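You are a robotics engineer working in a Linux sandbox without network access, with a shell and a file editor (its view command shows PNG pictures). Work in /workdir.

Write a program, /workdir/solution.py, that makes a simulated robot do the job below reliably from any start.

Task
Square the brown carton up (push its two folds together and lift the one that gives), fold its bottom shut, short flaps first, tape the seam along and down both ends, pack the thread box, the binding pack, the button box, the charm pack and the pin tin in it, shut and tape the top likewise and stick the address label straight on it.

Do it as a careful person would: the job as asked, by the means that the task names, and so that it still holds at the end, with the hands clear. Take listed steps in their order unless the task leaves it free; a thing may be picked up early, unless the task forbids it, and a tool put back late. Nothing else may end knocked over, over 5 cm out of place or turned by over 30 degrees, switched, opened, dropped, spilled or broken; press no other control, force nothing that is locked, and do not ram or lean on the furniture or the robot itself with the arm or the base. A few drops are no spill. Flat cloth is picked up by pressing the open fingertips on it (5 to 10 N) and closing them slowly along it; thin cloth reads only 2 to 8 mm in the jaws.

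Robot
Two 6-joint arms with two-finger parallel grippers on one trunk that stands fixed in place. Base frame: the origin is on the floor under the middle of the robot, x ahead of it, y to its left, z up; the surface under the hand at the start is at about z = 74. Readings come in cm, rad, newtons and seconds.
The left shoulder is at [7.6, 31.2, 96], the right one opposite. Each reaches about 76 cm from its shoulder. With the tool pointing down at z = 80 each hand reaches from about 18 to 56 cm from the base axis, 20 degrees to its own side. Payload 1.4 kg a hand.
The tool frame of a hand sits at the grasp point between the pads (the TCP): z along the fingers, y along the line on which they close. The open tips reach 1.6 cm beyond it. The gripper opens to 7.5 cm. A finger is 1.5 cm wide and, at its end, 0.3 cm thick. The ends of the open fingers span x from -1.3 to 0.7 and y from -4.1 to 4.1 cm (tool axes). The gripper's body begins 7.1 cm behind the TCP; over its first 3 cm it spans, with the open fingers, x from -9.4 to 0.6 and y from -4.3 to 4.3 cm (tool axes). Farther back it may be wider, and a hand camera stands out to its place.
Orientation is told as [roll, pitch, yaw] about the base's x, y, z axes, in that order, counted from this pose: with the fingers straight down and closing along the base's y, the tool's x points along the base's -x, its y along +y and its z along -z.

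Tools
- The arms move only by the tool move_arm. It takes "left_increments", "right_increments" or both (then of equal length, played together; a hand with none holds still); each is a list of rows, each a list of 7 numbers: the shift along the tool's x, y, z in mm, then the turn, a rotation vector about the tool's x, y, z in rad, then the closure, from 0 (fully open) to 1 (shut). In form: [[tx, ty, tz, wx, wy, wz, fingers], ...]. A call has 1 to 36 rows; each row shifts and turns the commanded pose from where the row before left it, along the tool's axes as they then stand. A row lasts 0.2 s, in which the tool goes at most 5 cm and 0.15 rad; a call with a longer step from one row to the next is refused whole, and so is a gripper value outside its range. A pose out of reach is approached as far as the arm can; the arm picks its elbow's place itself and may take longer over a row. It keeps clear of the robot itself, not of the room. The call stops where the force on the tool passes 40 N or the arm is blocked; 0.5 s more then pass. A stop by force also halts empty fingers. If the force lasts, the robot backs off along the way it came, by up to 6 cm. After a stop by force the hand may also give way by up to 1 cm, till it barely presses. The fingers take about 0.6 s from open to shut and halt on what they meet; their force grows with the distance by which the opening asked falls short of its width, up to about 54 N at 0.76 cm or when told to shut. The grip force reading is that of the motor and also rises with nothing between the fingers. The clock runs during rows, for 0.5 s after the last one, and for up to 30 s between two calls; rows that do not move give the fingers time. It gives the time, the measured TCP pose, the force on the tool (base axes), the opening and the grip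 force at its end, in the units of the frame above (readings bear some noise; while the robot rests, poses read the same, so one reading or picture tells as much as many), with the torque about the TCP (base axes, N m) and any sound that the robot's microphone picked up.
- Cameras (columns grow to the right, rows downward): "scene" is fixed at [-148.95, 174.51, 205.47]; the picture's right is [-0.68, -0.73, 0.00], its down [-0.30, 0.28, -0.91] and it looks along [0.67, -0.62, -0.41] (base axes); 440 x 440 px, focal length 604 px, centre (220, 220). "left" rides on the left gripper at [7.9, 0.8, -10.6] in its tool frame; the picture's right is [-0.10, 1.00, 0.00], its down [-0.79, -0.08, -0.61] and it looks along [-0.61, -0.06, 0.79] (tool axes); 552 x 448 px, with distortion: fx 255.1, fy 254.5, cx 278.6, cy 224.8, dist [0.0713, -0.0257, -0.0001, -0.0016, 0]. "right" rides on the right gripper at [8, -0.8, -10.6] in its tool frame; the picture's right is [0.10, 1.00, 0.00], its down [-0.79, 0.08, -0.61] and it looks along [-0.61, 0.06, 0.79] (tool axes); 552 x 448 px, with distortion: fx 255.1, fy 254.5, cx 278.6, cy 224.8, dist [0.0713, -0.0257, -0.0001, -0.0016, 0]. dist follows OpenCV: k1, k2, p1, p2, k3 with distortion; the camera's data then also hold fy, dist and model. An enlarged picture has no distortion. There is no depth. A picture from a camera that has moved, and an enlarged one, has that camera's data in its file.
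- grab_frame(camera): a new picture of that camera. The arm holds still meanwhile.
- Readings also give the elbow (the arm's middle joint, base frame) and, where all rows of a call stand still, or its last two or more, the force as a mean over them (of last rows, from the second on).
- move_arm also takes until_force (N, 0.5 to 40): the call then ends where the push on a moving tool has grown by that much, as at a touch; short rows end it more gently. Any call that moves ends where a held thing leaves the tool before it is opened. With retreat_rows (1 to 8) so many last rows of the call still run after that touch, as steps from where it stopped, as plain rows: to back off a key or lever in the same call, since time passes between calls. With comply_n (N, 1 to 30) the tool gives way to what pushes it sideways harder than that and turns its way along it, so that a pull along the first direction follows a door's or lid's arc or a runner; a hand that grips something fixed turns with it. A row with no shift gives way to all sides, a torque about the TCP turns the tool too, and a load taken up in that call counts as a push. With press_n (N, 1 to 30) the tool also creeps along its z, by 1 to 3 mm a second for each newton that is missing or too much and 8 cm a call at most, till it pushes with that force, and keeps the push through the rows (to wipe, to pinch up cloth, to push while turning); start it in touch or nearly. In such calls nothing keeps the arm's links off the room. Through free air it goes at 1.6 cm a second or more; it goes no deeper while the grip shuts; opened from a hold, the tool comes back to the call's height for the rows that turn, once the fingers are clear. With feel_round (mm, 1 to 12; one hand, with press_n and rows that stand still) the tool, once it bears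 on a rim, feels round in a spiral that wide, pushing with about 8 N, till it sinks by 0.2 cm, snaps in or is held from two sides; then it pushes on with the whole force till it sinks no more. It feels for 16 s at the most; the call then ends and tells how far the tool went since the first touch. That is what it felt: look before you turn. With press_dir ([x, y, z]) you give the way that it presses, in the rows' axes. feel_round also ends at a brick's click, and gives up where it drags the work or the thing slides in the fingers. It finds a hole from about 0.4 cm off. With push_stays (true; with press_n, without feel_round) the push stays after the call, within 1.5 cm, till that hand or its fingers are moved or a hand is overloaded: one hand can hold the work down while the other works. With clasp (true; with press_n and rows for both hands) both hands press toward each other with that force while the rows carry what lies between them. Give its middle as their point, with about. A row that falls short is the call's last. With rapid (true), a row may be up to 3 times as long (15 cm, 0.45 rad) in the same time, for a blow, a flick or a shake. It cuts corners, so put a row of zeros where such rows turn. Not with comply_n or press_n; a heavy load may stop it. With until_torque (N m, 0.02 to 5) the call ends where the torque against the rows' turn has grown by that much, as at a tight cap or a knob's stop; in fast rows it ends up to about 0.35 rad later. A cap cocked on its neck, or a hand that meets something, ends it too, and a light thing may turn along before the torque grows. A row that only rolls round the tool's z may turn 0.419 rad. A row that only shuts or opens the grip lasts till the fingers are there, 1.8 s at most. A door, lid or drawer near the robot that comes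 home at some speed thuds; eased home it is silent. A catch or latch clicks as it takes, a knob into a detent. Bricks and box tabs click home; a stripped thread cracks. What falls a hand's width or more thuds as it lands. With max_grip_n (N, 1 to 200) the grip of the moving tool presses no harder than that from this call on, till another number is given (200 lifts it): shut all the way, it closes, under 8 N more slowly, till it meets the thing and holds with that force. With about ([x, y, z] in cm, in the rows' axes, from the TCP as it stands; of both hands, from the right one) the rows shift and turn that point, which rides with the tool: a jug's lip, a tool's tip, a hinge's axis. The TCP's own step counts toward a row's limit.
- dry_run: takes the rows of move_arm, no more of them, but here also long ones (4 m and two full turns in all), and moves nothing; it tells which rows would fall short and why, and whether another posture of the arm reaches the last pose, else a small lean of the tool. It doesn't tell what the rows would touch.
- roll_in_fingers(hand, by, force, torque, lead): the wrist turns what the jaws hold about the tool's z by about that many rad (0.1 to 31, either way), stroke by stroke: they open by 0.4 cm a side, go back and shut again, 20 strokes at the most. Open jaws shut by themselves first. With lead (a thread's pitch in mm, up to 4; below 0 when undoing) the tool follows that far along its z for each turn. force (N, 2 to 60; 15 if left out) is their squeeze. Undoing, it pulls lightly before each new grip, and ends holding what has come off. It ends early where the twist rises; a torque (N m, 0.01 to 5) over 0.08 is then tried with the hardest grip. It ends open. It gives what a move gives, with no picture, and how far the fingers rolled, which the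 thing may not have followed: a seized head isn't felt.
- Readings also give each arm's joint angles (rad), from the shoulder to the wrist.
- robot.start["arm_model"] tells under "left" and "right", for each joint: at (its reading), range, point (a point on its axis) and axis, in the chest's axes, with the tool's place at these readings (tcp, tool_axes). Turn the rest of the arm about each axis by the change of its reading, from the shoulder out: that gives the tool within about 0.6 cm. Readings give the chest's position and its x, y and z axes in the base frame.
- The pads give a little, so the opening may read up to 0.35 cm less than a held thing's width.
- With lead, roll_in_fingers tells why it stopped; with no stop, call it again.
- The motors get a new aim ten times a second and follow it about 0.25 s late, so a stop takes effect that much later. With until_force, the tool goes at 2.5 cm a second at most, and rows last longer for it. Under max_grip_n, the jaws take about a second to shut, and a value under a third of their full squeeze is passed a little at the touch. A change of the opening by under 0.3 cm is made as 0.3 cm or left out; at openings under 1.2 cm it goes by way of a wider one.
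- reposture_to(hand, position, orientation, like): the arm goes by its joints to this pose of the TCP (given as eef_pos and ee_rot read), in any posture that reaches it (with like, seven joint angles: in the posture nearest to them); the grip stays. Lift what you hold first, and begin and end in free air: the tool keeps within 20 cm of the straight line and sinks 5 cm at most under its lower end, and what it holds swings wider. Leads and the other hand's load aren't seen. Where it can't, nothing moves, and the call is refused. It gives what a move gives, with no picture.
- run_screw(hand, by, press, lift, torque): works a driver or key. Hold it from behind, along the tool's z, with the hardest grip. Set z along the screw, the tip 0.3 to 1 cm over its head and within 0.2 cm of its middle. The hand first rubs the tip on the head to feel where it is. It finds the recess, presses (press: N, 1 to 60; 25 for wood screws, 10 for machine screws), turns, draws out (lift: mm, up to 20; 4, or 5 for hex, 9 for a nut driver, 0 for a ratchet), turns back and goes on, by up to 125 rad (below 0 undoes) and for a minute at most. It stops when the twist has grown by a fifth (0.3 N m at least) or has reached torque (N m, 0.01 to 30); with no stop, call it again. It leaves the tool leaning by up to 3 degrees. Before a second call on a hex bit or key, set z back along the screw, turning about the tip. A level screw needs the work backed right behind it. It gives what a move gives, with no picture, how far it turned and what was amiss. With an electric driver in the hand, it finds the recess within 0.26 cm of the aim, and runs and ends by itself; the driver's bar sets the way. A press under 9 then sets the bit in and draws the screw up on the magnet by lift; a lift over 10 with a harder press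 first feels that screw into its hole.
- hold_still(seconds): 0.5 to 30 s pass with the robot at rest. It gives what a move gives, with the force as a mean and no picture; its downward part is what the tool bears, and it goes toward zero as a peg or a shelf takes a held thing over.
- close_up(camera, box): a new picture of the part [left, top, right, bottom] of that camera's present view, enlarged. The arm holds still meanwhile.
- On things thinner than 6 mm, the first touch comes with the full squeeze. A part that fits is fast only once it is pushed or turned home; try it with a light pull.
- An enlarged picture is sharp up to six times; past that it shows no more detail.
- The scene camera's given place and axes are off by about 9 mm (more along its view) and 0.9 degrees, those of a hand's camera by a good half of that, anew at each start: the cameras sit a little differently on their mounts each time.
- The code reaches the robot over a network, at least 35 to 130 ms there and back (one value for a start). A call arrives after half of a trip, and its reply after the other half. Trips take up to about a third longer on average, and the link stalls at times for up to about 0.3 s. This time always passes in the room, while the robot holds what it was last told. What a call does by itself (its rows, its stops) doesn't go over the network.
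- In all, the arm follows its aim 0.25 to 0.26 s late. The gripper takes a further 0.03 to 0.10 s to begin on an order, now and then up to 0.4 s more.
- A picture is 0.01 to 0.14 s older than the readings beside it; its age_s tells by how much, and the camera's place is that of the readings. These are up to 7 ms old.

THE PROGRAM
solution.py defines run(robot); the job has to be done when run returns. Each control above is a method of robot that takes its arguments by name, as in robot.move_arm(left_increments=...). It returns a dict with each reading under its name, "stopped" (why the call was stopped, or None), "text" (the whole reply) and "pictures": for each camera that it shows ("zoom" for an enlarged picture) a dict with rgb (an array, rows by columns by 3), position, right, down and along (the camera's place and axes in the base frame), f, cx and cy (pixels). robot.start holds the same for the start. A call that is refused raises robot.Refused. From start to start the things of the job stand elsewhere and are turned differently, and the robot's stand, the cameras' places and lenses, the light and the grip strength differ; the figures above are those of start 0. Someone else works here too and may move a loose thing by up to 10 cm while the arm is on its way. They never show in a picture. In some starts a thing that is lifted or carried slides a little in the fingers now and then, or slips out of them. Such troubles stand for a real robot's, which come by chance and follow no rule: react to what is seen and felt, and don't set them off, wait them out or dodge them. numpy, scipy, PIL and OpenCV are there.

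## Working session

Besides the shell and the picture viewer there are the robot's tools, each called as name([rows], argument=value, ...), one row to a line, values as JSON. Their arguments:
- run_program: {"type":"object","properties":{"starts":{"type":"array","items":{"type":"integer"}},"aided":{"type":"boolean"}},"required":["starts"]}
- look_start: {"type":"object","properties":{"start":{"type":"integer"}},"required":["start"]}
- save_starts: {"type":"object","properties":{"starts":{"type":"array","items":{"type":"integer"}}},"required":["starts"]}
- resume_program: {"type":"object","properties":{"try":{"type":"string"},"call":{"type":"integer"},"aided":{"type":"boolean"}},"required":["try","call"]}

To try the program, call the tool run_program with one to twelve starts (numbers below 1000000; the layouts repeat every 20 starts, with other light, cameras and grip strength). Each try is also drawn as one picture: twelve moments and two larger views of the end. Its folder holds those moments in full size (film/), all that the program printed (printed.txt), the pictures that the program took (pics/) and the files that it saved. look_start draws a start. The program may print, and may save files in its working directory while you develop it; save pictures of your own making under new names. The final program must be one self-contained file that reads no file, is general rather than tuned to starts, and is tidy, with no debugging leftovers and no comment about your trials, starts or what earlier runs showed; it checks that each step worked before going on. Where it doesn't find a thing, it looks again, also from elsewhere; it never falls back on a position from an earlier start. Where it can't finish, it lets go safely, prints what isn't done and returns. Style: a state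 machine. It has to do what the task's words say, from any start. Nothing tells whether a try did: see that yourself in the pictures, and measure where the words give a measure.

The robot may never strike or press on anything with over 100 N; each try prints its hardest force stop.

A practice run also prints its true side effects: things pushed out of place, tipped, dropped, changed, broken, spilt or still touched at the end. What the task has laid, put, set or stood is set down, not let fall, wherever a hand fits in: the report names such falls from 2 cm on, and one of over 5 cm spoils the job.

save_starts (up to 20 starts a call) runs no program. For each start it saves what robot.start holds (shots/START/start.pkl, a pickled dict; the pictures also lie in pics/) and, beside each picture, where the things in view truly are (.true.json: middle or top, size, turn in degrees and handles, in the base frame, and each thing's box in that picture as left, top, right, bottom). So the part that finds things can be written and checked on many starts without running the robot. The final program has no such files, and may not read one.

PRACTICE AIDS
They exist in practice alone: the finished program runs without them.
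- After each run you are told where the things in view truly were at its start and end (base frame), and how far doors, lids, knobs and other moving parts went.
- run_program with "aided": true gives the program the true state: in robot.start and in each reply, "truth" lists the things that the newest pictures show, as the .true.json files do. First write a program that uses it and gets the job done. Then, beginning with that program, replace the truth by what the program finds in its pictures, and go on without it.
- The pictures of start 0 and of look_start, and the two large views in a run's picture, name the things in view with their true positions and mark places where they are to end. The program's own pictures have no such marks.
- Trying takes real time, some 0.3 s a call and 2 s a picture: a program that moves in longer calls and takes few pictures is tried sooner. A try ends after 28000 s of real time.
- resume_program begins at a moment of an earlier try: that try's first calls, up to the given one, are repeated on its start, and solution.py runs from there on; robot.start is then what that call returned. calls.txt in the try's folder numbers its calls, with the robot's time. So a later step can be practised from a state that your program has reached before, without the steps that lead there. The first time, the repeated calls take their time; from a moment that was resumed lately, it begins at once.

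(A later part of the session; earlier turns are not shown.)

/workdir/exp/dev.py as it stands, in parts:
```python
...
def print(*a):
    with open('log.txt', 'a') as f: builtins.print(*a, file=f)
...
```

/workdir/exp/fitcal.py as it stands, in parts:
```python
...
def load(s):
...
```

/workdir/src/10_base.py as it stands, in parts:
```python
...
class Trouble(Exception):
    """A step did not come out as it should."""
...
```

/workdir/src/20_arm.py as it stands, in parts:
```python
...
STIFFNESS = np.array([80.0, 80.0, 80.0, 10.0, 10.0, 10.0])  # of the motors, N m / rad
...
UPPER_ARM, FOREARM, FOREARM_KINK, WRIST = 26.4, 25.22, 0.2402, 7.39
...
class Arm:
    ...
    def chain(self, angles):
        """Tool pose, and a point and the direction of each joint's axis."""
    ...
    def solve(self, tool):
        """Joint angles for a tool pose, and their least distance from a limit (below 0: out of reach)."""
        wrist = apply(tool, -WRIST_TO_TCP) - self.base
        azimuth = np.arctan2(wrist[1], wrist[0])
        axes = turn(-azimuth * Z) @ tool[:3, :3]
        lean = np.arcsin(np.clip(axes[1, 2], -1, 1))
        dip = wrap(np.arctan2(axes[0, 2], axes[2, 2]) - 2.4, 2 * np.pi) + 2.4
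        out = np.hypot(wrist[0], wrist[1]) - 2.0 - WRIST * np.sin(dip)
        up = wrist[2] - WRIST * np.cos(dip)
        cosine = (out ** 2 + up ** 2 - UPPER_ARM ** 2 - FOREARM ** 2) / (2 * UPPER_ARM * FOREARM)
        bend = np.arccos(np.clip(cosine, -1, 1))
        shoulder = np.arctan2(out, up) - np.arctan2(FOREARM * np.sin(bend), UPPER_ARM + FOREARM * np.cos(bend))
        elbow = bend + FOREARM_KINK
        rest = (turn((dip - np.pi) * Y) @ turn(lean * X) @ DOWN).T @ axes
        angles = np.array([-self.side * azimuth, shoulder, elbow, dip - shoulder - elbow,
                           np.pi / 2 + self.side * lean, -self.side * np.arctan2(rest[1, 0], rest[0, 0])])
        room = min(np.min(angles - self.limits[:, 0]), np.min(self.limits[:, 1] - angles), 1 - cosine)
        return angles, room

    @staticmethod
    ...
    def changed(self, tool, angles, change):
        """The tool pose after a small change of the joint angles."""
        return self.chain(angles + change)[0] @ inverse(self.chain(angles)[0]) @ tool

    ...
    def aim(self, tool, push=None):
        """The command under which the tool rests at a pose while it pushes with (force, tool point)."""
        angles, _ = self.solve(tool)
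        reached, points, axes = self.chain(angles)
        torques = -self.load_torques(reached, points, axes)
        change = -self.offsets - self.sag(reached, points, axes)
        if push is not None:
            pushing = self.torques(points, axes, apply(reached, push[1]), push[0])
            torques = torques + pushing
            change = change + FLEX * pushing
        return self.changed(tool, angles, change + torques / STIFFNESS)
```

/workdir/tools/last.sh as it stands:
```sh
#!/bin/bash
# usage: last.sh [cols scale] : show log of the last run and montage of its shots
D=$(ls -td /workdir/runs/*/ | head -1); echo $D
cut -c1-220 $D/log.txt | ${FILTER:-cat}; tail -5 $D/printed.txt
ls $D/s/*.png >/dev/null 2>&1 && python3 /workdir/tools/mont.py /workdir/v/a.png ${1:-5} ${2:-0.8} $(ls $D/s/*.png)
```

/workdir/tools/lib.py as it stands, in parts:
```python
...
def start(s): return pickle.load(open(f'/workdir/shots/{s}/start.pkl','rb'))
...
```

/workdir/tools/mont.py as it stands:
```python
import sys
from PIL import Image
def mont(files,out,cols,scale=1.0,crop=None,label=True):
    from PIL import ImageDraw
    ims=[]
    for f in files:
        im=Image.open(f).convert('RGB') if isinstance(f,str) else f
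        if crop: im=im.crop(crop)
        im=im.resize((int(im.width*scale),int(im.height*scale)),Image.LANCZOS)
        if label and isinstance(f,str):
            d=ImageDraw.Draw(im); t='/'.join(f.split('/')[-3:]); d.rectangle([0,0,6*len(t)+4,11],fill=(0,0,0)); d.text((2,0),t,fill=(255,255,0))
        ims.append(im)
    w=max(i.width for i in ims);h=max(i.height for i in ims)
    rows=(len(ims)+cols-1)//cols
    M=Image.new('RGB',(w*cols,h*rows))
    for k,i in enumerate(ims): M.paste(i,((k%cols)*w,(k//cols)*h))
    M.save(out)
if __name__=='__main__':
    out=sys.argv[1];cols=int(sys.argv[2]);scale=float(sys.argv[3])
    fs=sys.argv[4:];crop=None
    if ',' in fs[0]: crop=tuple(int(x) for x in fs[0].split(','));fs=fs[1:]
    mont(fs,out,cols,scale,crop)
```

```bash
cd /workdir && cat src/30_view.py src/40_rig.py src/60_steps.py exp/e12.py exp/dev.py
```

```text
# ---------------------------------------------------------------- pictures

class View:
    """A picture with the camera that took it."""

    def __init__(self, picture):
        self.rgb = np.ascontiguousarray(picture["rgb"])
        axes = nearest_rotation(np.array([picture["right"], picture["down"], picture["along"]], float).T)
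        self.told = pose(picture["position"], axes)
        self.camera = self.told
        self.focal = np.array([picture["f"], picture.get("fy", picture["f"])], float)
        self.centre = np.array([picture["cx"], picture["cy"]], float) - 0.5
        self.distortion = np.array(picture.get("dist", np.zeros(5)), float)
        self.size = np.array(self.rgb.shape[1::-1])

    @property
    def eye(self):
        return self.camera[:3, 3]

    def own_rays(self, pixels):
        """Directions of pixels in the camera's axes."""
        points = ((np.asarray(pixels, float) - self.centre) / self.focal).reshape(-1, 1, 2)
        plain = cv2.undistortPointsIter(points, np.eye(3), self.distortion, None, None, (3, 20, 1e-6))[:, 0]
        return np.c_[plain, np.ones(len(plain))]

    def on_level(self, pixels, height):
        """Where pixels meet a level plane."""
        rays = self.own_rays(pixels) @ self.camera[:3, :3].T
        return self.eye + rays * ((height - self.eye[2]) / np.minimum(rays[:, 2:], -1e-3))

    def project(self, points):
        local = (np.asarray(points, float) - self.eye) @ self.camera[:3, :3]
        depth = np.maximum(local[..., 2], 1e-3)
        x, y = local[..., 0] / depth, local[..., 1] / depth
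        k1, k2, p1, p2, _ = self.distortion
        r2 = np.minimum(x * x + y * y, 2.5)
        radial = 1 + k1 * r2 + k2 * r2 * r2
        bent = np.stack([x * radial + 2 * p1 * x * y + p2 * (r2 + 2 * x * x),
                         y * radial + p1 * (r2 + 2 * y * y) + 2 * p2 * x * y], -1)
        return np.clip(bent * self.focal + self.centre, -1e4, 1e4)

    def mat(self):
        """Mask of the green mat."""
        r, g, b = cv2.split(cv2.GaussianBlur(self.rgb.astype(np.float32), (0, 0), 1.5) + 4)
        green = ((g > 1.12 * r) & (b > 0.62 * g) & (b < 1.1 * g) & (g > 25)).astype(np.uint8)
        return cv2.morphologyEx(green, cv2.MORPH_CLOSE, np.ones((5, 5), np.uint8))

    def grid_ridges(self):
        """Rays to points on the mat's lines, and the normals of the planes through those lines."""
        grey = np.log(self.rgb[..., 0].astype(float) + self.rgb[..., 1] + 10)
        gx, gy, xx, xy, yy = (ndimage.gaussian_filter(grey, 1.3, order=order)
                              for order in ((0, 1), (1, 0), (0, 2), (1, 1), (2, 0)))
        root = np.hypot((xx - yy) / 2, xy)
        across, lengthwise = root - (xx + yy) / 2, root + (xx + yy) / 2
        angle = 0.5 * np.arctan2(2 * xy, xx - yy)
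        step = (gy * np.cos(angle) - gx * np.sin(angle)) / np.maximum(across, 1e-9)
        inside = cv2.erode(self.mat(), np.ones((7, 7), np.uint8), borderValue=0) > 0
        keep = inside & (across > 0.007) & (np.abs(step) < 0.55) & (np.abs(lengthwise) < 0.35 * across)
        if keep.sum() < 300:
            return None
        rows, columns = np.nonzero(keep)
        along = np.c_[np.cos(angle[keep]), np.sin(angle[keep])]
        pixels = np.c_[columns, rows] + step[keep, None] * along[:, ::-1] * (-1, 1)
        rays = self.own_rays(pixels)
        return rays, unit(np.cross(rays, self.own_rays(pixels + along)))


def fit_grid(ridges, guess, focal, yaw=None, span=2.5):
    """The camera's axes and place in the frame of the mat's grid (x and y up to whole squares)."""
    rays, normals = ridges
    steep = unit(rays @ guess[:3, :3].T)[:, 2] < -0.35
    rays, normals = rays[steep], normals[steep]
    if len(rays) < 300:
        return None
    if yaw is None:
        seen = normals @ guess[:3, :3].T
        yaw = np.angle(np.exp(4j * np.arctan2(seen[:, 0], -seen[:, 1])).sum()) / 4
    axes = turn(-yaw * Z) @ guess[:3, :3]
    for scale in (0.15, 0.1, 0.06, 0.05, 0.04, 0.04):
        seen = normals @ axes.T
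        family = (np.abs(seen[:, 1]) >= np.abs(seen[:, 0])).astype(int)
        lines = np.eye(3)[1 - family]
        error = (seen * lines).sum(1)
        slope = np.cross(seen, lines)
        weighted = slope / (1 + (error[:, None] / scale) ** 2) ** 2
        axes = turn(-np.linalg.solve(weighted.T @ slope + 0.5 * np.eye(3), weighted.T @ error)) @ axes
    rays, family = rays[np.abs(error) < 0.12], family[np.abs(error) < 0.12]
    across = np.eye(3)[family]
    seen = rays @ axes.T
    reach = (seen * across).sum(1) / -seen[:, 2]
    heights = guess[2, 3] - TABLE + np.arange(-span, span, 0.05)
    waves = np.exp(2j * np.pi / SQUARE * np.outer(heights, reach)) / (1 + unit(seen)[:, 2] ** -4)
    waves = waves @ across[:, :2]
    best = np.abs(waves).sum(1).argmax()
    place = np.r_[-np.angle(waves[best]) / (2 * np.pi) * SQUARE, heights[best]]
    for scale in (3, 2, 1.5, 1, 1, 0.7, 0.5, 0.5, 0.5):
        seen = rays @ axes.T
        reach = (seen * across).sum(1) / -seen[:, 2]
        gradient = place[2] * (across + np.outer(reach, Z)) / -seen[:, 2:]
        pixel = np.linalg.norm((gradient @ axes)[:, :2], axis=1) / focal + 1e-9
        error = wrap(place[family] + place[2] * reach, SQUARE) / pixel
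        slope = np.c_[across[:, :2], reach, np.cross(seen, gradient)] / pixel[:, None]
        clear = SQUARE / pixel > 7
        weighted = slope * (clear / (1 + (error / scale) ** 2) ** 2)[:, None]
        normal = weighted.T @ slope + 1e-3 * np.eye(6)
        step = -np.linalg.solve(normal, weighted.T @ error)
        place, axes = place + step[:3], turn(step[3:]) @ axes
    good = clear & (np.abs(error) < 0.7)
    spread = np.sqrt(np.diag(np.linalg.inv(normal)))
    if min(np.bincount(family[good], minlength=2)) < 120 or good.sum() < 0.68 * clear.sum():
        return None
    if spread[:3].max() > 0.05:
        return None
    return pose(place, axes), yaw


class Calibration:
    """Finds the arms' joint and camera errors, and the mat's pose, from sightings of the grid."""

    JOINT_SPREAD = np.radians([0.5, 0.7, 0.7, 2.0, 2.5, 3.5])
    MOUNT_SPREAD = np.array([0.008, 0.008, 0.008, 0.35, 0.35, 0.5])

    def __init__(self, arms):
        self.arms = arms
        self.sightings = []
        self.mat = None                # yaw and the two phases of the grid
        self.settled = False

    def camera(self, arm, view, offsets, mount):
        tool = arm.chain(view.angles + offsets + view.sag)[0] @ view.unread
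        mounted = view.mounted
        return tool @ pose(mounted[:3, 3] + mount[3:], turn(mount[:3]) @ mounted[:3, :3])

    def place(self, arm, view):
        """Gives a hand's picture its best camera pose."""
        chain = arm.chain(arm.angles)
        view.arm, view.angles, view.sag, view.opening = arm, arm.angles, arm.sag(*chain), arm.opening
        view.unread = inverse(chain[0]) @ arm.read
        view.mounted = inverse(arm.read) @ view.told
        view.grid = None
        guess = self.camera(arm, view, arm.offsets, arm.mount)
        ridges = view.grid_ridges()
        tilts = [(0, 0)] if self.settled else [(0, 0), (3, 0), (-3, 0), (0, 3), (0, -3)]
        for tilt in tilts if ridges else []:
            tilted = pose(guess[:3, 3], turn(np.radians([*tilt, 0])) @ guess[:3, :3])
            yaw = self.mat[0] if self.mat is not None else None
            found = fit_grid(ridges, tilted, view.focal[0], yaw, 0.6 if self.settled else 2.5)
            if found:
                view.grid = found[0]
                if self.mat is None:
                    self.mat = np.array([found[1], 0.0, 0.0])
                break
        self.refresh(view)

    def miss(self, grid, camera, mat):
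        """Turn and shift by which a sighting of the grid differs from a camera pose."""
        frame = turn(mat[0] * Z)
        shift = grid[:3, 3] - (camera[:3, 3] - (40, 0, TABLE)) @ frame
        shift[:2] = wrap(shift[:2] - mat[1:], SQUARE)
        return turn_vector(frame @ grid[:3, :3] @ camera[:3, :3].T), frame @ shift

    def refresh(self, view):
        view.camera = self.camera(view.arm, view, view.arm.offsets, view.arm.mount)
        view.exact = False
        if self.settled and view.grid is not None:
            rotation, shift = self.miss(view.grid, view.camera, self.mat)
            if np.linalg.norm(rotation) < 0.035 and np.linalg.norm(shift) < 0.8:
                view.camera = pose(view.eye + shift, turn(rotation) @ view.camera[:3, :3])
                view.exact = True

    def misses(self, values):
        rows = []
        for view in self.sightings:
            own = values[3:15] if view.arm is self.arms[0] else values[15:]
            camera = self.camera(view.arm, view, own[:6], own[6:])
            rows.append(np.concatenate(self.miss(view.grid, camera, values[:3])))
        return np.array(rows)

    def solve(self, views):
        """Fits all errors to the views; returns how many of them agree for each arm."""
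        self.sightings += [view for view in views if view.grid is not None]
        if not self.sightings:
            return [0, 0]
        spread = np.tile(np.r_[self.JOINT_SPREAD, self.MOUNT_SPREAD], 2)
        noise = np.array([0.004, 0.004, 0.0025, 0.08, 0.08, 0.09])

        def fit(values, used):
            def residuals(v):
                return np.r_[(self.misses(v) / noise * used).ravel(), v[3:] / spread]
            scale = np.r_[0.01, 0.3, 0.3, spread]
            return least_squares(residuals, values, loss="soft_l1", f_scale=2.5, x_scale=scale,
                                 ftol=1e-4, max_nfev=15).x

        values = np.r_[self.mat, np.concatenate([np.r_[arm.offsets, arm.mount] for arm in self.arms])]
        if not self.settled:
            values[0] -= np.median(self.misses(values)[:, 2])
            values = fit(values, np.array([1, 1, 1, 0, 0, 1]))
            shifts = self.misses(values)[:, 3:] @ turn(values[0] * Z)
            values[1:3] += np.angle(np.exp(2j * np.pi / SQUARE * shifts[:, :2]).sum(0)) * SQUARE / (2 * np.pi)
        values = fit(values, np.ones(6))
        self.mat = values[:3]
        for arm, own in zip(self.arms, values[3:].reshape(2, 12)):
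            arm.offsets, arm.mount = own[:6], own[6:]
        agree = np.abs(self.misses(values) / noise).max(1) < 4
        counts = [sum(ok for ok, view in zip(agree, self.sightings) if view.arm is arm) for arm in self.arms]
        self.settled = self.settled or (min(counts) >= 5 and agree.mean() > 0.7)
        return counts


# ---------------------------------------------------------------- moving

class Way:
    """A waypoint: tool pose, opening of the jaws (None: as it is) and push (force, tool point)."""

    def __init__(self, tool, opening=None, push=None):
        self.tool, self.opening, self.push = tool, opening, push


def rest_pose(arm):
    return pose((30, 40 * arm.side, 100), hand_axes(0, 10, 0))


class Rig:
    """Both arms and the cameras, in true coordinates."""

    def __init__(self, robot):
        self.robot = robot
        self.left, self.right = self.arms = Arm("left", robot.start), Arm("right", robot.start)
        self.calibration = Calibration(self.arms)
        self.pushes = {arm: None for arm in self.arms}
        self.things = {}               # the blocks that cover each thing on the table
        self.random = np.random.default_rng(0)

    def take(self, reply):
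        for arm in self.arms:
            arm.take(reply)
        return reply

    def rows(self, arm, ways, counts):
        """The rows that lead an arm through its waypoints, and the state after each."""
        rows, states = [], []
        command, goal, push, closure = arm.command, arm.goal, self.pushes[arm], arm.closure
        for way, count in zip(ways, counts):
            target = closure if way.opening is None else float(np.clip(1 - way.opening / JAW, 0, 1))
            before = np.zeros(3) if push is None else np.asarray(push[0], float)
            after = np.zeros(3) if way.push is None else np.asarray(way.push[0], float)
            point = (way.push or push or (None, np.zeros(3)))[1]
            for share in np.arange(1, count + 1) / count:
                tool = between(goal, way.tool, share)
                pushing = (before + share * (after - before), point)
                aimed = arm.aim(tool, pushing)
                if arm.solve(aimed)[1] < 0.005:
                    raise Trouble("the %s hand cannot reach %s %s" % (arm.name, tool[:3, 3].round(1), arm.solve(aimed)[0].round(2)))
                distance, angle = gap(command, aimed)
                if distance > 4.9 or angle > 0.148:
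                    aimed = between(command, aimed, min(4.9 / (distance + 1e-9), 0.148 / (angle + 1e-9)))
                step = inverse(command) @ aimed
                fingers = closure + share * (target - closure)
                rows.append([float(v) for v in (*step[:3, 3] * 10, *turn_vector(step[:3, :3]), fingers)])
                command = aimed
                states.append((command, tool, pushing, fingers))
            goal, push, closure = way.tool, way.push, target
        return rows, states

    def move(self, paths, speed=15.0, spin=35.0, rest=0, **options):
        """Leads the arms through their waypoints together, at so many cm and degrees a second."""
        paths = {arm: [w if isinstance(w, Way) else Way(w) for w in (p if isinstance(p, list) else [p])]
                 for arm, p in paths.items()}
        length = max(len(ways) for ways in paths.values())
        counts = np.ones(length, int)
        for arm, ways in paths.items():
            ways += [ways[-1]] * (length - len(ways) + rest)
            goal, aimed = arm.goal, arm.command
            for index, way in enumerate(ways[:length]):
                following = arm.aim(way.tool, way.push)
                distance, angle = np.maximum(gap(goal, way.tool), gap(aimed, following))
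                needed = max(distance / speed, np.degrees(angle) / spin) / 0.2
                counts[index] = max(counts[index], int(np.ceil(needed - 0.05)))
                goal, aimed = way.tool, following
        counts = [*counts, *[1] * rest]
        plans = {arm: self.rows(arm, ways, counts) for arm, ways in paths.items()}
        total = sum(counts)
        for first in range(0, total, 36):
            last = min(first + 36, total)
            rows = {arm.name + "_increments": plan[0][first:last] for arm, plan in plans.items()}
            reply = self.take(self.robot.move_arm(**rows, **options))
            for arm, plan in plans.items():
                arm.command, arm.goal, self.pushes[arm], arm.closure = plan[1][last - 1]
            if reply["stopped"] or "out of reach" in reply["text"]:
                for arm in plans:
                    arm.command, arm.goal, self.pushes[arm] = arm.read, arm.now(), None
                raise Trouble("an arm was stopped: " + (reply["stopped"] or "out of reach"))
        return reply

    def other(self, arm):
        return self.right if arm is self.left else self.left

    def clearance(self, arm, tool, opening, skip=()):
        """How far an arm at a pose stays from everything, the other arm included."""
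        spheres = body(arm, tool, opening)
        if spheres is None:
            return -10.0
        blocks = FURNITURE + [b for name, blocks in self.things.items() if name not in skip for b in blocks]
        least = distance_to_blocks(spheres, blocks)
        other = self.other(arm)
        others = None if "other arm" in skip else body(other, other.goal, JAW * (1 - other.closure))
        return least if others is None else min(least, distance_between(spheres, others) - 1.0)

    def route(self, arm, goal, opening, margin=2.0):
        """Tool poses that lead an arm round everything to a goal, or None."""
        if self.clearance(arm, goal, opening) < -1.0:
            return None
        ends = [arm.goal, goal]
        start, end = (np.clip(arm.solve(tool)[0], *(arm.limits + (0.03, -0.03)).T) for tool in ends)
        rooms = [self.clearance(arm, tool, opening) for tool in ends]

        def leg(a, b):
            count = 1 + int(max(np.abs(b - a) * (20, 20, 18, 11, 9, 7)))
            tools = [arm.chain(a + (b - a) * share)[0] for share in np.arange(1, count + 1) / count]
            for index in self.random.permutation(count):
                tool = tools[index]
                near = [max(room, -1.0) - 0.4 + 0.15 * gap(tool, at)[0] for room, at in zip(rooms, ends)]
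                if self.clearance(arm, tool, opening) < min(margin, *near):
                    return None
            return tools

        def lifted(tool, spread):
            offset = self.random.normal(size=3) * spread + Z * self.random.uniform(0, 3 * spread)
            angles, room = arm.solve(shifted(tool, offset - tool[:3, 2] * self.random.uniform(0, 2 * spread)))
            return np.clip(angles, *(arm.limits + (0.1, -0.1)).T)

        direct = leg(start, end)
        if direct is not None:
            return direct[:-1] + [goal]
        trees = [[(start, [])], [(end, [])]]
        for attempt in range(240):
            tree, facing = trees[attempt % 2], trees[1 - attempt % 2]
            origin, way = tree[self.random.integers(len(tree)) if attempt % 4 > 1 else 0]
            via = lifted(arm.chain(origin)[0], 2.0 + attempt / 40)
            if attempt > 20 and attempt % 3 == 0:
                via = via + self.random.uniform(0, 0.6) * (arm.home_angles * (0, 1, 1, 1, 1, 0) - via)
            out = leg(origin, via)
            if out is None:
                continue
            tree.append((via, way + out))
            for meeting, rest in sorted(facing, key=lambda node: np.abs(node[0] - via).max())[:3]:
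                across = leg(via, meeting)
                if across is not None:
                    tools = way + out + across[:-1] + rest[::-1]
                    return (tools if attempt % 2 == 0 else tools[::-1]) + [goal]
        return None

    def travel(self, arm, way, speed):
        """Takes one arm through free air to a waypoint, if there is a way."""
        opening = JAW * (1 - arm.closure)
        tools = self.route(arm, way.tool, arm.opening if len(arm.cargo) else max(opening, way.opening or 0.0))
        if tools is not None:
            self.move({arm: [Way(tool) for tool in tools[:-1]] + [way]}, speed=speed, spin=42)
        return tools is not None

    def go(self, goals, speed=25.0):
        """Takes the arms to their waypoints one after the other; one that is in the way steps aside."""
        waiting = {arm: way if isinstance(way, Way) else Way(way) for arm, way in goals.items()}
        aside = list(waiting)[1:]
        while waiting:
            done = next((arm for arm, way in waiting.items() if self.travel(arm, way, speed)), None)
            if done is not None:
                del waiting[done]
            elif not aside or not self.travel(aside[0], Way(rest_pose(aside.pop())), speed):
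                raise Trouble("no free way for the %s hand" % next(iter(waiting)).name)

    def grip(self, openings, **options):
        """Sets the jaws and gives them time."""
        ways = {arm: Way(arm.goal, opening, self.pushes[arm]) for arm, opening in openings.items()}
        return self.move(ways, rest=3, **options)

    def look(self, arm):
        view = View(self.robot.grab_frame(camera=arm.name)["pictures"][arm.name])
        self.calibration.place(arm, view)
        return view



# ---------------------------------------------------------------- the carton

LENGTH, WIDTH, HEIGHT = 23.7, 16.7, 10.1   # outside of the walls
CARD, FLAP = 0.35, 8.0
SHORT_HINGE, LONG_HINGE = 4.7, 5.1         # above the middle of the walls
LID = LONG_HINGE + CARD                    # outer face of the shut flaps
FINGERTIP = np.array([-0.3, 0.0, TIP])
STATION = (42.5, -10.0, 128.0)             # where and how turned the carton is worked on


def lean_axes(frame, along=0.0, across=0.0, yaw=0.0):
    """Fingers down, with the wrist leant toward the frame's x by along and toward its y by across."""
    return frame[:3, :3] @ about(X, -across) @ about(Y, along) @ about(Z, yaw) @ DOWN


def flap_block(frame, outward, up, degrees, length):
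    """A flap on the wall that faces outward, bent inward by so many degrees."""
    short = abs(outward[0]) > 0.5
    hinge = outward * ((LENGTH if short else WIDTH) - CARD) / 2 + up * (SHORT_HINGE if short else LONG_HINGE)
    along = up * np.cos(np.radians(degrees)) - outward * np.sin(np.radians(degrees))
    edge = np.cross(outward, up)
    return block(frame @ pose(hinge, np.array([along, edge, np.cross(along, edge)]).T),
                 (FLAP, length, CARD), (FLAP / 2, 0, 0))


def carton_blocks(frame, short=0.0, long=0.0, under=0.0):
    """Walls and flaps of the squared carton; the frame's z points out of the end that is worked on."""
    blocks = []
    for sign in (-1, 1):
        blocks += [block(frame, (CARD, WIDTH, HEIGHT), sign * X * (LENGTH - CARD) / 2),
                   block(frame, (LENGTH, CARD, HEIGHT), sign * Y * (WIDTH - CARD) / 2)]
        for up, short_bend, long_bend in ((Z, short, long), (-Z, under, under)):
            blocks += [flap_block(frame, sign * X, up, short_bend, WIDTH - 1),
                       flap_block(frame, sign * Y, up, long_bend, LENGTH - 1)]
    return blocks


def level(frame):
    """The level frame at the same place with the same heading."""
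    return flat_pose(*frame[:3, 3], heading(frame))


def touch(frame, point, axes, force=None, opening=None):
    """A waypoint with the fingertips at a point of a frame, pushing with a force in its axes."""
    push = None if force is None else (frame[:3, :3] @ np.asarray(force, float), FINGERTIP)
    return Way(tool_at(apply(frame, point), axes, FINGERTIP), opening, push)


def together(steps):
    return {arm: [step[arm] for step in steps] for arm in steps[0]}
def run(robot):
    rig=setup(robot);L,R=rig.arms
    square(rig); K=flip1(rig); brief(rig,'up',K[:3,3],28); print(K[:3,3],heading(K))
    shorts(rig,K,True); K=true_frame(rig,K); K=carry(rig,K,STATION,carton_blocks(K,90)); brief(rig,'carried',K[:3,3],28);print(K[:3,3],heading(K)); longs(rig,K,True)

# ======== dev helpers
import builtins, pickle, os
np.set_printoptions(precision=2, suppress=True, linewidth=220)
def print(*a):
    with open('log.txt', 'a') as f: builtins.print(*a, file=f)
class Spy:
    def __init__(s, robot):
        s._r = robot; s.start = robot.start; s.Refused = robot.Refused; s.n = 0; s.truth = robot.start.get('truth'); s.last = robot.start
    def __getattr__(s, name):
        f = getattr(s._r, name)
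        def call(**k):
            r = f(**k); s.n += 1
            if r.get('truth'): s.truth = r['truth']
            if 'time_s' in r: s.last = r
            for line in r['text'].split('\n'):
                if any(w in line for w in ('sound', 'heard', 'short', 'stopped', 'left the', 'slid')): print('   !', s.n, line[:250])
            return r
        return call
SHOT = [0]; DRY = False
def shot(rig, tag, centre=None, size=22):
    if DRY: return
    robot = rig.robot; v = View(robot.start['pictures']['scene'] if 'scene' in robot.start.get('pictures', {}) else rig.scene_pic)
    c = np.array(centre if centre is not None else (40, -10, 86.)); uv = v.project(c); h = max(37, v.focal[0] * size / np.linalg.norm(c - v.eye)); h = min(h, 220)
    uv = np.clip(uv, h, 440 - h)
    r = robot.close_up(camera='scene', box=[int(uv[0] - h), int(uv[1] - h), int(uv[0] + h), int(uv[1] + h)])
    SHOT[0] += 1; os.makedirs('s', exist_ok=True)
    cv2.imwrite(f's/{SHOT[0]:02d}_{tag}.png', r['pictures']['zoom']['rgb'][..., ::-1])
def things(rig): return {t['name']: t for t in (rig.robot.truth or [])}
def state(rig, tag=''):
    T = things(rig); s = f'[{rig.robot.n} t={rig.robot.last["time_s"]}] {tag}:'
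    for n in ('brown carton', 'red tape gun'):
        if n in T: s += f' {n.split()[-1]} {T[n]["centre"]} yaw {T[n]["yaw"]} tilt {T[n]["tilt"]};'
    s += ' ' + ' '.join(''.join(w[0] for w in n.split()[2:]).replace('f', 'F', 1 if 'front' in n else 0) + '=' + str(int(t['now'])) for n, t in sorted(T.items()) if 'now' in t)
    for a in rig.arms:
        d = a.now(); s += f'\n      {a.name[0]} at {d[:3,3]} err {d[:3,3]-a.goal[:3,3]} rot {np.degrees(turn_vector(d[:3,:3]@a.goal[:3,:3].T)).round(1)} F {a.force.round(1)} op {a.opening}'
    print(s)
_travel=Rig.travel
def travel_dev(self,arm,way,speed):
    ok=_travel(self,arm,way,speed)
    if not ok:
        def parts(tool):
            S=body(arm,tool,arm.opening)
            if S is None: return 'unreachable'
            o=self.other(arm); B=body(o,o.goal,o.opening)
            return {k:round(float(distance_to_blocks(S,b)),1) for k,b in {**self.things,'room':FURNITURE}.items()},B is not None and round(float(distance_between(S,B)),1)
        print('   no way',arm.name,'from',parts(arm.goal),'to',parts(way.tool))
    return ok
Rig.travel=travel_dev
```

run_program(starts=[16], aided=true)

```text
start 16: the program crashed; ended at 130 s after 58 calls; force stops 0; side effects: none; picture: runs/025_start16/film.png
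truly, at the start (base frame, cm): brown carton middle [39.5, -8.5, 74.2], turned -90.0 degrees; thread box middle [56.0, 25.0, 76.1], turned -90.0 degrees; brown carton inside top [35.0, -8.5, 82.3], turned -90.0 degrees; binding pack middle [47.0, 25.0, 75.6], turned -90.0 degrees; button box middle [38.0, 26.0, 75.9], turned -90.0 degrees; charm pack middle [53.0, 14.3, 75.8], turned -90.0 degrees; pin tin middle [41.0, 14.5, 75.7], turned -90.0 degrees; address label middle [59.9, -31.0, 81.5], turned -90.0 degrees; brown carton front bottom flap middle [30.4, -8.5, 74.2], turned to 0.0 degrees (shut 90.0, open 0.0); brown carton left bottom flap middle [30.8, -5.0, 74.8], turned to 0.0 degrees (shut 90.0, open 0.0); brown carton left wall middle [39.5, -5.0, 74.8], turned to 2.0 degrees (shut 90.0, open 0.0); brown carton back bottom flap middle [30.4, -24.5, 75.1], turned to 0.0 degrees (shut 90.0, open 0.0); order board middle [47.0, 20.5, 74.3], turned -90.0 degrees; brown carton back wall middle [39.5, -24.5, 75.1], turned to 178.0 degrees (shut 90.0, open 0.0); brown carton right bottom flap middle [30.8, -28.0, 74.5], turned to -0.0 degrees (shut 90.0, open 0.0); brown carton right wall middle [39.5, -28.0, 74.5], turned to 2.0 degrees (shut 90.0, open 0.0)
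truly, at the end (base frame, cm): brown carton middle [36.0, -15.0, 87.1], turned -54.0 degrees; thread box middle [56.0, 25.0, 76.1], turned -90.0 degrees; brown carton inside top [42.6, -10.3, 91.6], turned -54.0 degrees; binding pack middle [47.0, 25.0, 75.6], turned -90.0 degrees; button box middle [38.0, 26.0, 75.9], turned -90.0 degrees; charm pack middle [53.0, 14.3, 75.8], turned -90.0 degrees; pin tin middle [41.0, 14.5, 75.7], turned -90.0 degrees; address label middle [59.9, -31.0, 81.5], turned -90.0 degrees; brown carton right wall middle [49.3, -19.5, 87.1], turned to 92.0 degrees (shut 90.0, open 0.0); brown carton left wall middle [35.6, -0.5, 87.1], turned to 92.0 degrees (shut 90.0, open 0.0); brown carton right bottom flap middle [46.8, -16.3, 92.0], turned to 86.9 degrees (shut 90.0, open 0.0); brown carton left bottom flap middle [38.1, -3.8, 92.0], turned to 88.1 degrees (shut 90.0, open 0.0); brown carton left top flap middle [35.6, -0.5, 78.4], turned to -0.0 degrees (shut 90.0, open 0.0); brown carton right top flap middle [49.3, -19.5, 78.4], turned to -0.0 degrees (shut 90.0, open 0.0); brown carton front bottom flap middle [35.9, -15.1, 96.3], turned to -1.4 degrees (shut 90.0, open 0.0); brown carton back wall middle [48.9, -5.0, 87.1], turned to 88.0 degrees (shut 90.0, open 0.0)
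truly, parts that move: brown carton front bottom flap turns from 90 (shut) to 0 (open) degrees: 0 at the start, -3.3 to 0.1 on the way, -1.4 at the end; brown carton left bottom flap turns from 90 (shut) to 0 (open) degrees: 0 at the start, 0 to 145.2 on the way, 88.1 at the end; brown carton left wall turns from 90 (shut) to 0 (open) degrees: 2 at the start, 2 to 94 on the way, 92 at the end; brown carton back bottom flap turns from 90 (shut) to 0 (open) degrees: 0 at the start, -1.7 to 0 on the way, -1.4 at the end; brown carton back wall turns from 90 (shut) to 0 (open) degrees: 178 at the start, 45 to 178 on the way, 88 at the end; brown carton right bottom flap turns from 90 (shut) to 0 (open) degrees: -0 at the start, -0 to 143.1 on the way, 86.9 at the end; brown carton right wall turns from 90 (shut) to 0 (open) degrees: 2 at the start, 2 to 135 on the way, 92 at the end; brown carton right top flap turns from 90 (shut) to 0 (open) degrees: -0 at the start, -0 to -0 on the way, -0 at the end
Traceback (most recent call last):
  File "solution.py", line 882, in run
    shorts(rig,K,True); K=true_frame(rig,K); K=carry(rig,K,STATION,carton_blocks(K,90)); brief(rig,'carried',K[:3,3],28);print(K[:3,3],heading(K)); longs(rig,K,True)
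                                                                                                                                                    ~~~~~^^^^^^^^^^^^
  File "solution.py", line 868, in longs
    rig.things['carton']=carton_blocks(K,85); rig.go(at(0,6.3,2,0)); rig.things.pop('carton')
                                              ~~~~~~^^^^^^^^^^^^^^^
  File "solution.py", line 644, in go
    done = next((arm for arm, way in waiting.items() if self.travel(arm, way, speed)), None)
  File "solution.py", line 644, in <genexpr>
    done = next((arm for arm, way in waiting.items() if self.travel(arm, way, speed)), None)
                                                        ~~~~~~~~~~~^^^^^^^^^^^^^^^^^
  File "solution.py", line 751, in travel_dev
    ok=_travel(self,arm,way,speed)
  File "solution.py", line 636, in travel
    self.move({arm: [Way(tool) for tool in tools[:-1]] + [way]}, speed=speed, spin=42)
    ~~~~~~~~~^^^^^^^^^^^^^^^^^^^^^^^^^^^^^^^^^^^^^^^^^^^^^^^^^^^^^^^^^^^^^^^^^^^^^^^^^
  File "solution.py", line 559, in move
    plans = {arm: self.rows(arm, ways, counts) for arm, ways in paths.items()}
                  ~~~~~~~~~^^^^^^^^^^^^^^^^^^^
  File "solution.py", line 531, in rows
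    raise Trouble("the %s hand cannot reach %s %s" % (arm.name, tool[:3, 3].round(1), arm.solve(aimed)[0].round(2)))
<run_path>.Trouble: the left hand cannot reach [47.2  2.5 99.3] [ 0.36  1.    0.45  1.54  0.66 -0.7 ]
```

```bash
cd /workdir && tools/last.sh 5 0.7
```

```text
/workdir/runs/025_start16/
cal [np.int64(7), np.int64(6)] [-0.    3.44  8.07] [array([-0.16, -0.98, -0.19, -1.76, -0.54, -4.67]), array([-0.7 , -0.42, -0.67, -1.11, -2.86,  0.21])]
[34 t=67.9] hang: carton [26.2, -7.2, 88.1] yaw -85.0 tilt 79; bbf=0 bw=107 lbf=0 ltf=0 lw=72 rbf=0 rtf=0 rw=72 |l e[-0.5 -0.1  0.1] F[-3.  7. -1.] o0.0 |r e[ 0.4  0.1 -0.1] F[-2. -6. -1.] o0.0
[36 t=72.3] up: carton [30.6, -7.0, 87.1] yaw -81.0 tilt 90; bbf=0 bw=114 lbf=0 ltf=0 lw=65 rbf=0 rtf=0 rw=65 |l e[-0.1 -0.  -0.1] F[ 3. -1.  0.] o0.0 |r e[ 0.   0.1 -0.1] F[ 2.  0. -1.] o0.0
[38.67 -5.72 87.06] 99.0
[41 t=80.4] sh22: carton [30.6, -6.3, 87.1] yaw -82.0 tilt 90; bbf=-1 bw=103 fbf=-2 lbf=17 ltf=0 lw=76 rbf=14 rw=76 |l e[-0.2  0.5 -0. ] F[-2.  5.  0.] o0.0 |r e[ 0.3 -0.6 -0. ] F[ 4. -4.  3.] o0.0
[43 t=81.8] sh45: carton [30.6, -6.3, 87.1] yaw -82.0 tilt 90; bbf=-1 bw=96 fbf=-3 lbf=44 ltf=0 lw=83 rbf=34 rw=83 |l e[-0.3  0.7 -0.1] F[-0.  4.  2.] o0.0 |r e[ 0.1 -0.5 -0.1] F[ 3. -3.  3.] o0.0
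[46 t=84.3] sh90: carton [30.4, -6.4, 87.1] yaw -82.0 tilt 90; bbf=-1 bw=92 fbf=-1 lbf=97 ltf=0 lw=87 rbf=87 rw=87 |l e[-0.2  0.7 -0.6] F[-1.  3.  4.] o0.0 |r e[-0.1  0.1  0. ] F[-0.  1.  5.] o0.0
[49 t=86.9] sh135: carton [30.3, -6.4, 87.1] yaw -82.0 tilt 90; fbf=-1 ftf=2 lbf=143 ltf=0 lw=86 rbf=141 rtf=0 rw=86 |l e[-0.1  1.2 -0.3] F[ 2. -3.  3.] o0.0 |r e[-0.1 -0.3 -0.2] F[-0.  4.  2.] o0.0
[51 t=107.6] held: carton [30.3, -6.4, 87.1] yaw -82.0 tilt 90; fbf=-1 ftf=2 lbf=145 ltf=0 lw=86 rbf=143 rtf=0 rw=86 |l e[-0.1  1.2 -0.3] F[ 2. -3.  3.] o0.0 |r e[-0.1 -0.3 -0.2] F[-0.  4.  2.] o0.0
[53 t=109.9] shorts: carton [30.3, -6.6, 87.1] yaw -82.0 tilt 90; bbf=-1 bw=92 fbf=-1 lbf=91 lw=87 rbf=91 rtf=0 rw=87 |l e[-0.2  0.1 -0.1] F[ 2. -4.  0.] o0.0 |r e[ 0.1 -0.  -0.3] F[ 0. -0. -0.] o0.0
[58 t=130.2] carried: carton [36.0, -15.0, 87.1] yaw -54.0 tilt 90; bw=88 fbf=-1 lbf=88 ltf=0 lw=92 rbf=86 rtf=0 rw=92 |l e[-0.2 -0.   0.1] F[ 2. -2.  0.] o0.0 |r e[-0.1 -0.2  0.1] F[-6.  2. -0.] o0.0
[ 42.61 -10.19  87.1 ] 126.0
    plans = {arm: self.rows(arm, ways, counts) for arm, ways in paths.items()}
                  ~~~~~~~~~^^^^^^^^^^^^^^^^^^^
  File "solution.py", line 531, in rows
    raise Trouble("the %s hand cannot reach %s %s" % (arm.name, tool[:3, 3].round(1), arm.solve(aimed)[0].round(2)))
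<run_path>.Trouble: the left hand cannot reach [47.2  2.5 99.3] [ 0.36  1.    0.45  1.54  0.66 -0.7 ]
```

View /workdir/v/a.png

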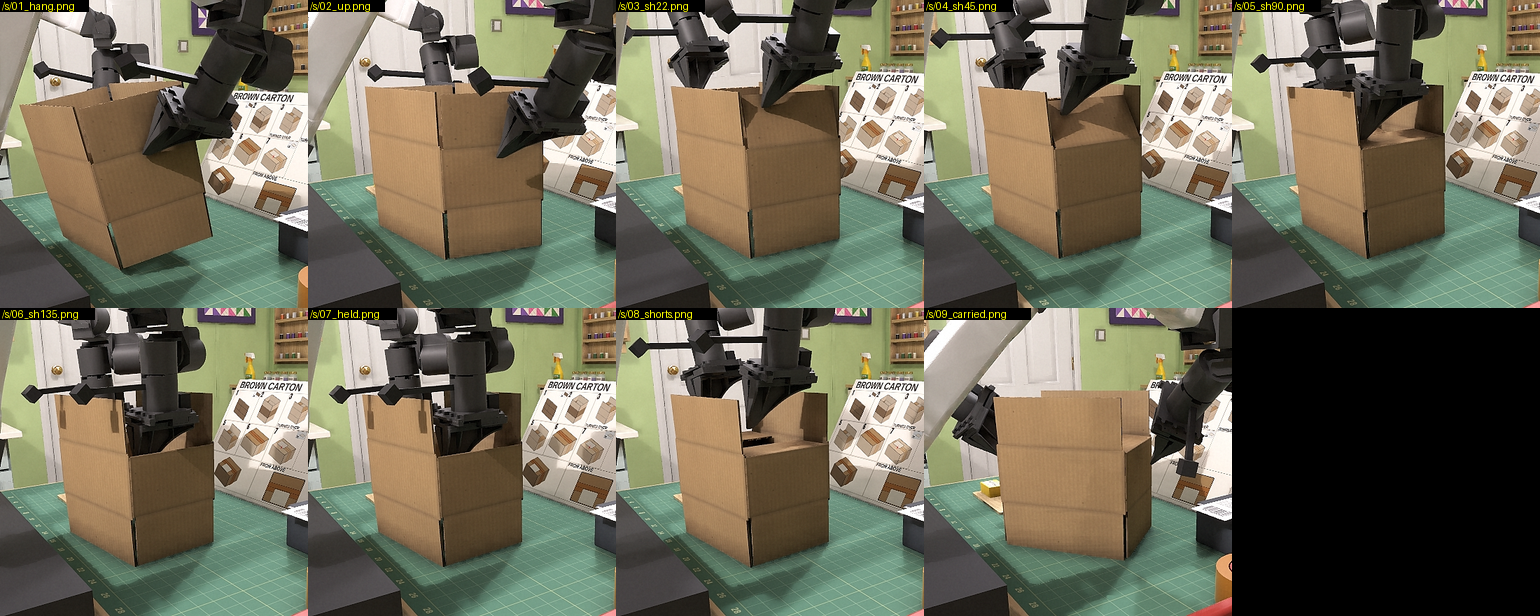

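```bash
cd /workdir && python - <<'EOF'
import re
p='src/20_arm.py'; s=open(p).read()
s=s.replace('''        room = min(np.min(angles - self.limits[:, 0]), np.min(self.limits[:, 1] - angles), 1 - cosine)
        return angles, room
''','''        read = angles - self.offsets
        room = min(np.min(read - self.limits[:, 0]), np.min(self.limits[:, 1] - read), 1 - cosine)
        return angles, room

    def within(self, angles, margin):
        """The nearest true joint angles whose readings keep a margin from their limits."""
        return np.clip(angles - self.offsets, *(self.limits + (margin, -margin)).T) + self.offsets
''')
s=s.replace('''        angles, _ = self.solve(tool)
        reached, points, axes = self.chain(angles)
''','''        angles, room = self.solve(tool)
        if room < -0.1:
            raise Trouble("the %s hand cannot reach %s" % (self.name, tool[:3, 3].round(1)))
        reached, points, axes = self.chain(angles)
''')
s=s.replace('''        return self.changed(tool, angles, change + torques / STIFFNESS)
''','''        ordered = self.within(angles + change + torques / STIFFNESS + self.offsets, 0.015) - self.offsets
        ordered[2] = max(ordered[2], FOREARM_KINK + 0.12)
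        return self.changed(tool if room > 0 else reached, angles, ordered - angles)
''')
open(p,'w').write(s)
p='src/40_rig.py'; s=open(p).read()
s=s.replace('''                if arm.solve(aimed)[1] < 0.005:
                    raise Trouble("the %s hand cannot reach %s %s" % (arm.name, tool[:3, 3].round(1), arm.solve(aimed)[0].round(2)))
''','')
s=s.replace("(np.clip(arm.solve(tool)[0], *(arm.limits + (0.03, -0.03)).T) for tool in ends)","(arm.within(arm.solve(tool)[0], 0.03) for tool in ends)")
s=s.replace("return np.clip(angles, *(arm.limits + (0.1, -0.1)).T)","return arm.within(angles, 0.1)")
open(p,'w').write(s)
EOF
cat tools/dry.py tools/b.sh tools/last.sh exp/s1.py exp/e7.py; python -c "
import pickle
s=pickle.load(open('shots/16/start.pkl','rb')); print(s['arm_model']['left']['range'],s['arm_model']['right']['range'])"; tools/b.sh exp/e12.py
```

```text
"""kinematics-only run of solution.py"""
import pickle,sys,os,numpy as np
os.makedirs('/tmp/dry',exist_ok=True); os.chdir('/tmp/dry')
if os.path.exists('log.txt'): os.remove('log.txt')
G={'DRY':True}; exec(compile(open('/workdir/solution.py').read(),'solution.py','exec'),G); G['DRY']=True
from scipy.spatial.transform import Rotation
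class Fake:
    class Refused(Exception): pass
    def __init__(s):
        s.start=pickle.load(open('/workdir/shots/16/start.pkl','rb')); s.arms={n:G['Arm'](n,s.start) for n in('left','right')}
        s.cmd={n:a.read for n,a in s.arms.items()}; s.op={n:7.5 for n in s.arms}; s.t=0; s.worst={}
    def reply(s):
        r={'text':'','stopped':None,'time_s':round(s.t,1),'pictures':{}}
        for n,a in s.arms.items():
            q,m=a.solve(s.cmd[n]); r[n+'_joint angles']=np.insert(q,2,0); r[n+'_eef_pos']=s.cmd[n][:3,3]
            r[n+'_ee_rot']=Rotation.from_matrix(s.cmd[n][:3,:3]@G['DOWN']).as_euler('xyz'); r[n+'_opening']=s.op[n]; r[n+'_wrist_force']=[0,0,0]; r[n+'_grasp_force']=0; r[n+'_torque']=[0,0,0]
        return r
    def move_arm(s,**k):
        for n in s.arms:
            for row in k.get(n+'_increments',[]):
                s.cmd[n]=s.cmd[n]@G['pose'](np.array(row[:3])/10,G['turn'](row[3:6])); s.op[n]=7.5*(1-row[6])
        s.t+=0.5+0.2*max(len(k.get(n+'_increments',[])) for n in s.arms); return s.reply()
    def hold_still(s,seconds): s.t+=seconds; return s.reply()
rows0=G['Rig'].rows; SEEN={}
def rows(self,arm,ways,counts):
    r=rows0(self,arm,ways,counts); SEEN[arm.name]=r[1]; return r
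G['Rig'].rows=rows; move0=G['Rig'].move
def move(self,paths,*a,**k):
    SEEN.clear(); before={x.name:(None,x.goal,None,x.closure) for x in self.arms}; r=move0(self,paths,*a,**k); n=max(len(v) for v in SEEN.values()); w={}
    room={**{k:v for k,v in self.things.items() if k!='carton'},'plate':G['FURNITURE'][1:3],'board':G['FURNITURE'][3:]}
    for i in range(n):
        S={}
        for x in self.arms:
            st=SEEN[x.name][i] if x.name in SEEN else before[x.name]; S[x.name]=G['body'](x,st[1],7.5*(1-st[3])); m=x.solve(st[1])[1]
            if x.name in SEEN:
                w[x.name+' reach']=min(w.get(x.name+' reach',9),m*10)
                if S[x.name] is not None:
                    for key,b in room.items(): w[x.name+' '+key]=min(w.get(x.name+' '+key,9),G['distance_to_blocks'](S[x.name],b))
                    if 'carton' in self.things:
                        T=S[x.name]; T=T[np.linalg.norm(T[:,:3]-st[1][:3,3],axis=1)>5.5]; w[x.name+' carton']=min(w.get(x.name+' carton',9),G['distance_to_blocks'](T,self.things['carton'])+.4)
        if all(v is not None for v in S.values()): w['arms']=min(w.get('arms',9),G['distance_between'](S['left'],S['right'])-.5)
    bad={k:round(float(v),1) for k,v in w.items() if v<0.6}
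    if bad:
        import traceback; print('WARN',[(f.name,f.lineno) for f in traceback.extract_stack()[:-1] if f.filename=='solution.py'][-2:],bad)
    return r
G['Rig'].move=move
f=Fake(); G['run'](f); print('dry ok, t=%.0f'%f.t)
#!/bin/bash
cd /workdir && python3 tools/build.py exp/common.py "$@" && python3 tools/dry.py > /tmp/dry.txt 2>&1; grep WARN /tmp/dry.txt | cut -c1-200 | tail -${N:-12}; grep -v WARN /tmp/dry.txt | grep -vE '^ +[~^]+$' | grep -E -A1 'in run|^Trouble|Error|dry ok' | cut -c1-220 | tail -5
#!/bin/bash
# usage: last.sh [cols scale] : show log of the last run and montage of its shots
D=$(ls -td /workdir/runs/*/ | head -1); echo $D
cut -c1-220 $D/log.txt | ${FILTER:-cat}; tail -5 $D/printed.txt
ls $D/s/*.png >/dev/null 2>&1 && python3 /workdir/tools/mont.py /workdir/v/a.png ${1:-5} ${2:-0.8} $(ls $D/s/*.png)
exec(open('/workdir/tools/clear.py').read())
class FR: start=start(16)
rig=Rig(FR); L,R=rig.arms
rig.things={'feeder':[block(np.eye(4),(13,12,7.6),(62,-31,77.8))],'items':[block(np.eye(4),(23,20,3.7),(47,21,75.85))],'gun':[block(np.eye(4),(30.7,12.5,5.8),(44.9,-47,76.9))]}
ROOMB=FURNITURE+[b for v in rig.things.values() for b in v]
def flap_point(out,hinge,half,ang,r,side,off=.4):
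    a=np.radians(ang); return out*(half-r*np.sin(a)+off*np.cos(a))+Z*(hinge+r*np.cos(a)+off*np.sin(a))+side
def check(arm,way,blocks,opening=0,near=2.2):
    S=body(arm,way.tool,opening)
    if S is None: return -3+arm.solve(way.tool)[1]*10,None
    tip=apply(way.tool,FINGERTIP); d=np.linalg.norm(S[:,:3]-tip,axis=1)
    T=S[d>near+opening/2]
    return min(arm.solve(way.tool)[1]*12,distance_to_blocks(S,ROOMB)/1.5,distance_to_blocks(T,blocks)*1.5),S
def cem(score,lo,hi,n=120,rounds=14,seed=0,x0=None):
    rng=np.random.default_rng(seed); lo,hi=np.array(lo,float),np.array(hi,float)
    P=rng.uniform(lo,hi,(n*2,len(lo))) if x0 is None else np.clip(np.array(x0)+rng.normal(size=(n,len(lo)))*(hi-lo)*.08*(np.arange(n)>0)[:,None],lo,hi)
    V=np.array([score(p) for p in P])
    for k in range(rounds):
        top=P[np.argsort(-V)[:max(8,n//8)]]; m=len(top)
        Q=np.clip(top[rng.integers(0,m//2,n//2)]+.7*(top[rng.integers(0,m,n//2)]-top[rng.integers(0,m,n//2)])+rng.normal(size=(n//2,len(lo)))*(hi-lo)*.03/(1+k/4),lo,hi)
        P=np.vstack([P,Q]); V=np.r_[V,[score(p) for p in Q]]
    return V.max(),P[V.argmax()]
np.set_printoptions(precision=1,suppress=True,linewidth=200)
def eye_pose(arm,eye,axes): return tool_at(eye,axes,(8,-.8*-arm.side,-10.6))
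def run(robot):
    rig=setup(robot);L,R=rig.arms
    rig.move({R:eye_pose(R,(48,-51,90),hand_axes(0,35,0))}); zoom(rig,R,'front',np.array([59,-50.5,79]),5)
    rig.move({R:eye_pose(R,(39,-48,99),hand_axes(0,5,0))}); zoom(rig,R,'all',np.array([45,-48,79]),14)
    rig.move({R:eye_pose(R,(36,-49,96),hand_axes(0,0,0))}); zoom(rig,R,'handle',np.array([36,-49,78]),8)
    ax=hand_axes(0,25,0); g=pose((39.3,-49.3,76.7),ax)
    rig.move({R:[Way(g@pose((0,0,-7)),4.5),g]},speed=10); brief(rig,'at',(42,-48,80),20)
    rig.grip({R:0}); brief(rig,'shut',(42,-48,80),20); print(rig.robot.last['right_grasp_force'])
    R.load=(3.0,apply(inverse(g),(46,-47.5,76.5)))
    rig.move({R:shifted(g,(0,0,12))},speed=6,rest=3); brief(rig,'up',(42,-48,88),20); print(rig.robot.last['text']); print(hands(rig))
    snap(rig,R,'held'); print(things(rig).get('red tape gun'))
    for k in range(3):
        rig.move({R:shifted(g,(0,0,12+3*(-1)**k))},speed=6,rest=3); print(rig.robot.last['right_mean force'] if 'right_mean force' in rig.robot.last else R.force, rig.robot.last['right_torque'],R.now()[:3,3]-R.goal[:3,3])
    up=R.goal
    rig.move({R:pose((40,-36,100),about(Z,-35)@about(X,85)@ax)},speed=10,rest=3); brief(rig,'rolled',(42,-40,98),24); snap(rig,R,'rolled');print(things(rig).get('red tape gun'))
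    rig.move({R:[up,shifted(g,(0,0,1))]},speed=10);  rig.move({R:g},speed=3); R.load=None; rig.move({R:g}); rig.grip({R:4.5}); rig.move({R:g@pose((0,0,-8))}); brief(rig,'back',(42,-48,80),20)
[[-2.58309, 3.01942], [-1.53589, 2.05949], [0.0, 0.0], [0.03491, 3.05433], [-1.53589, 1.53589], [0.03491, 3.10669], [-2.05949, 2.05949]] [[-2.58309, 3.01942], [-1.53589, 2.05949], [0.0, 0.0], [0.03491, 3.05433], [-1.53589, 1.53589], [0.03491, 3.10669], [-2.05949, 2.05949]]
WARN [('run', 888), ('square', 815)] {'left items': -0.0}
WARN [('run', 888), ('square', 820)] {'left items': -0.0}
WARN [('run', 888), ('square', 821)] {'left items': -0.0}
WARN [('travel_dev', 758), ('travel', 643)] {'left reach': 0.5}
WARN [('run', 889), ('longs', 877)] {'arms': 0.1}
dry ok, t=157
```

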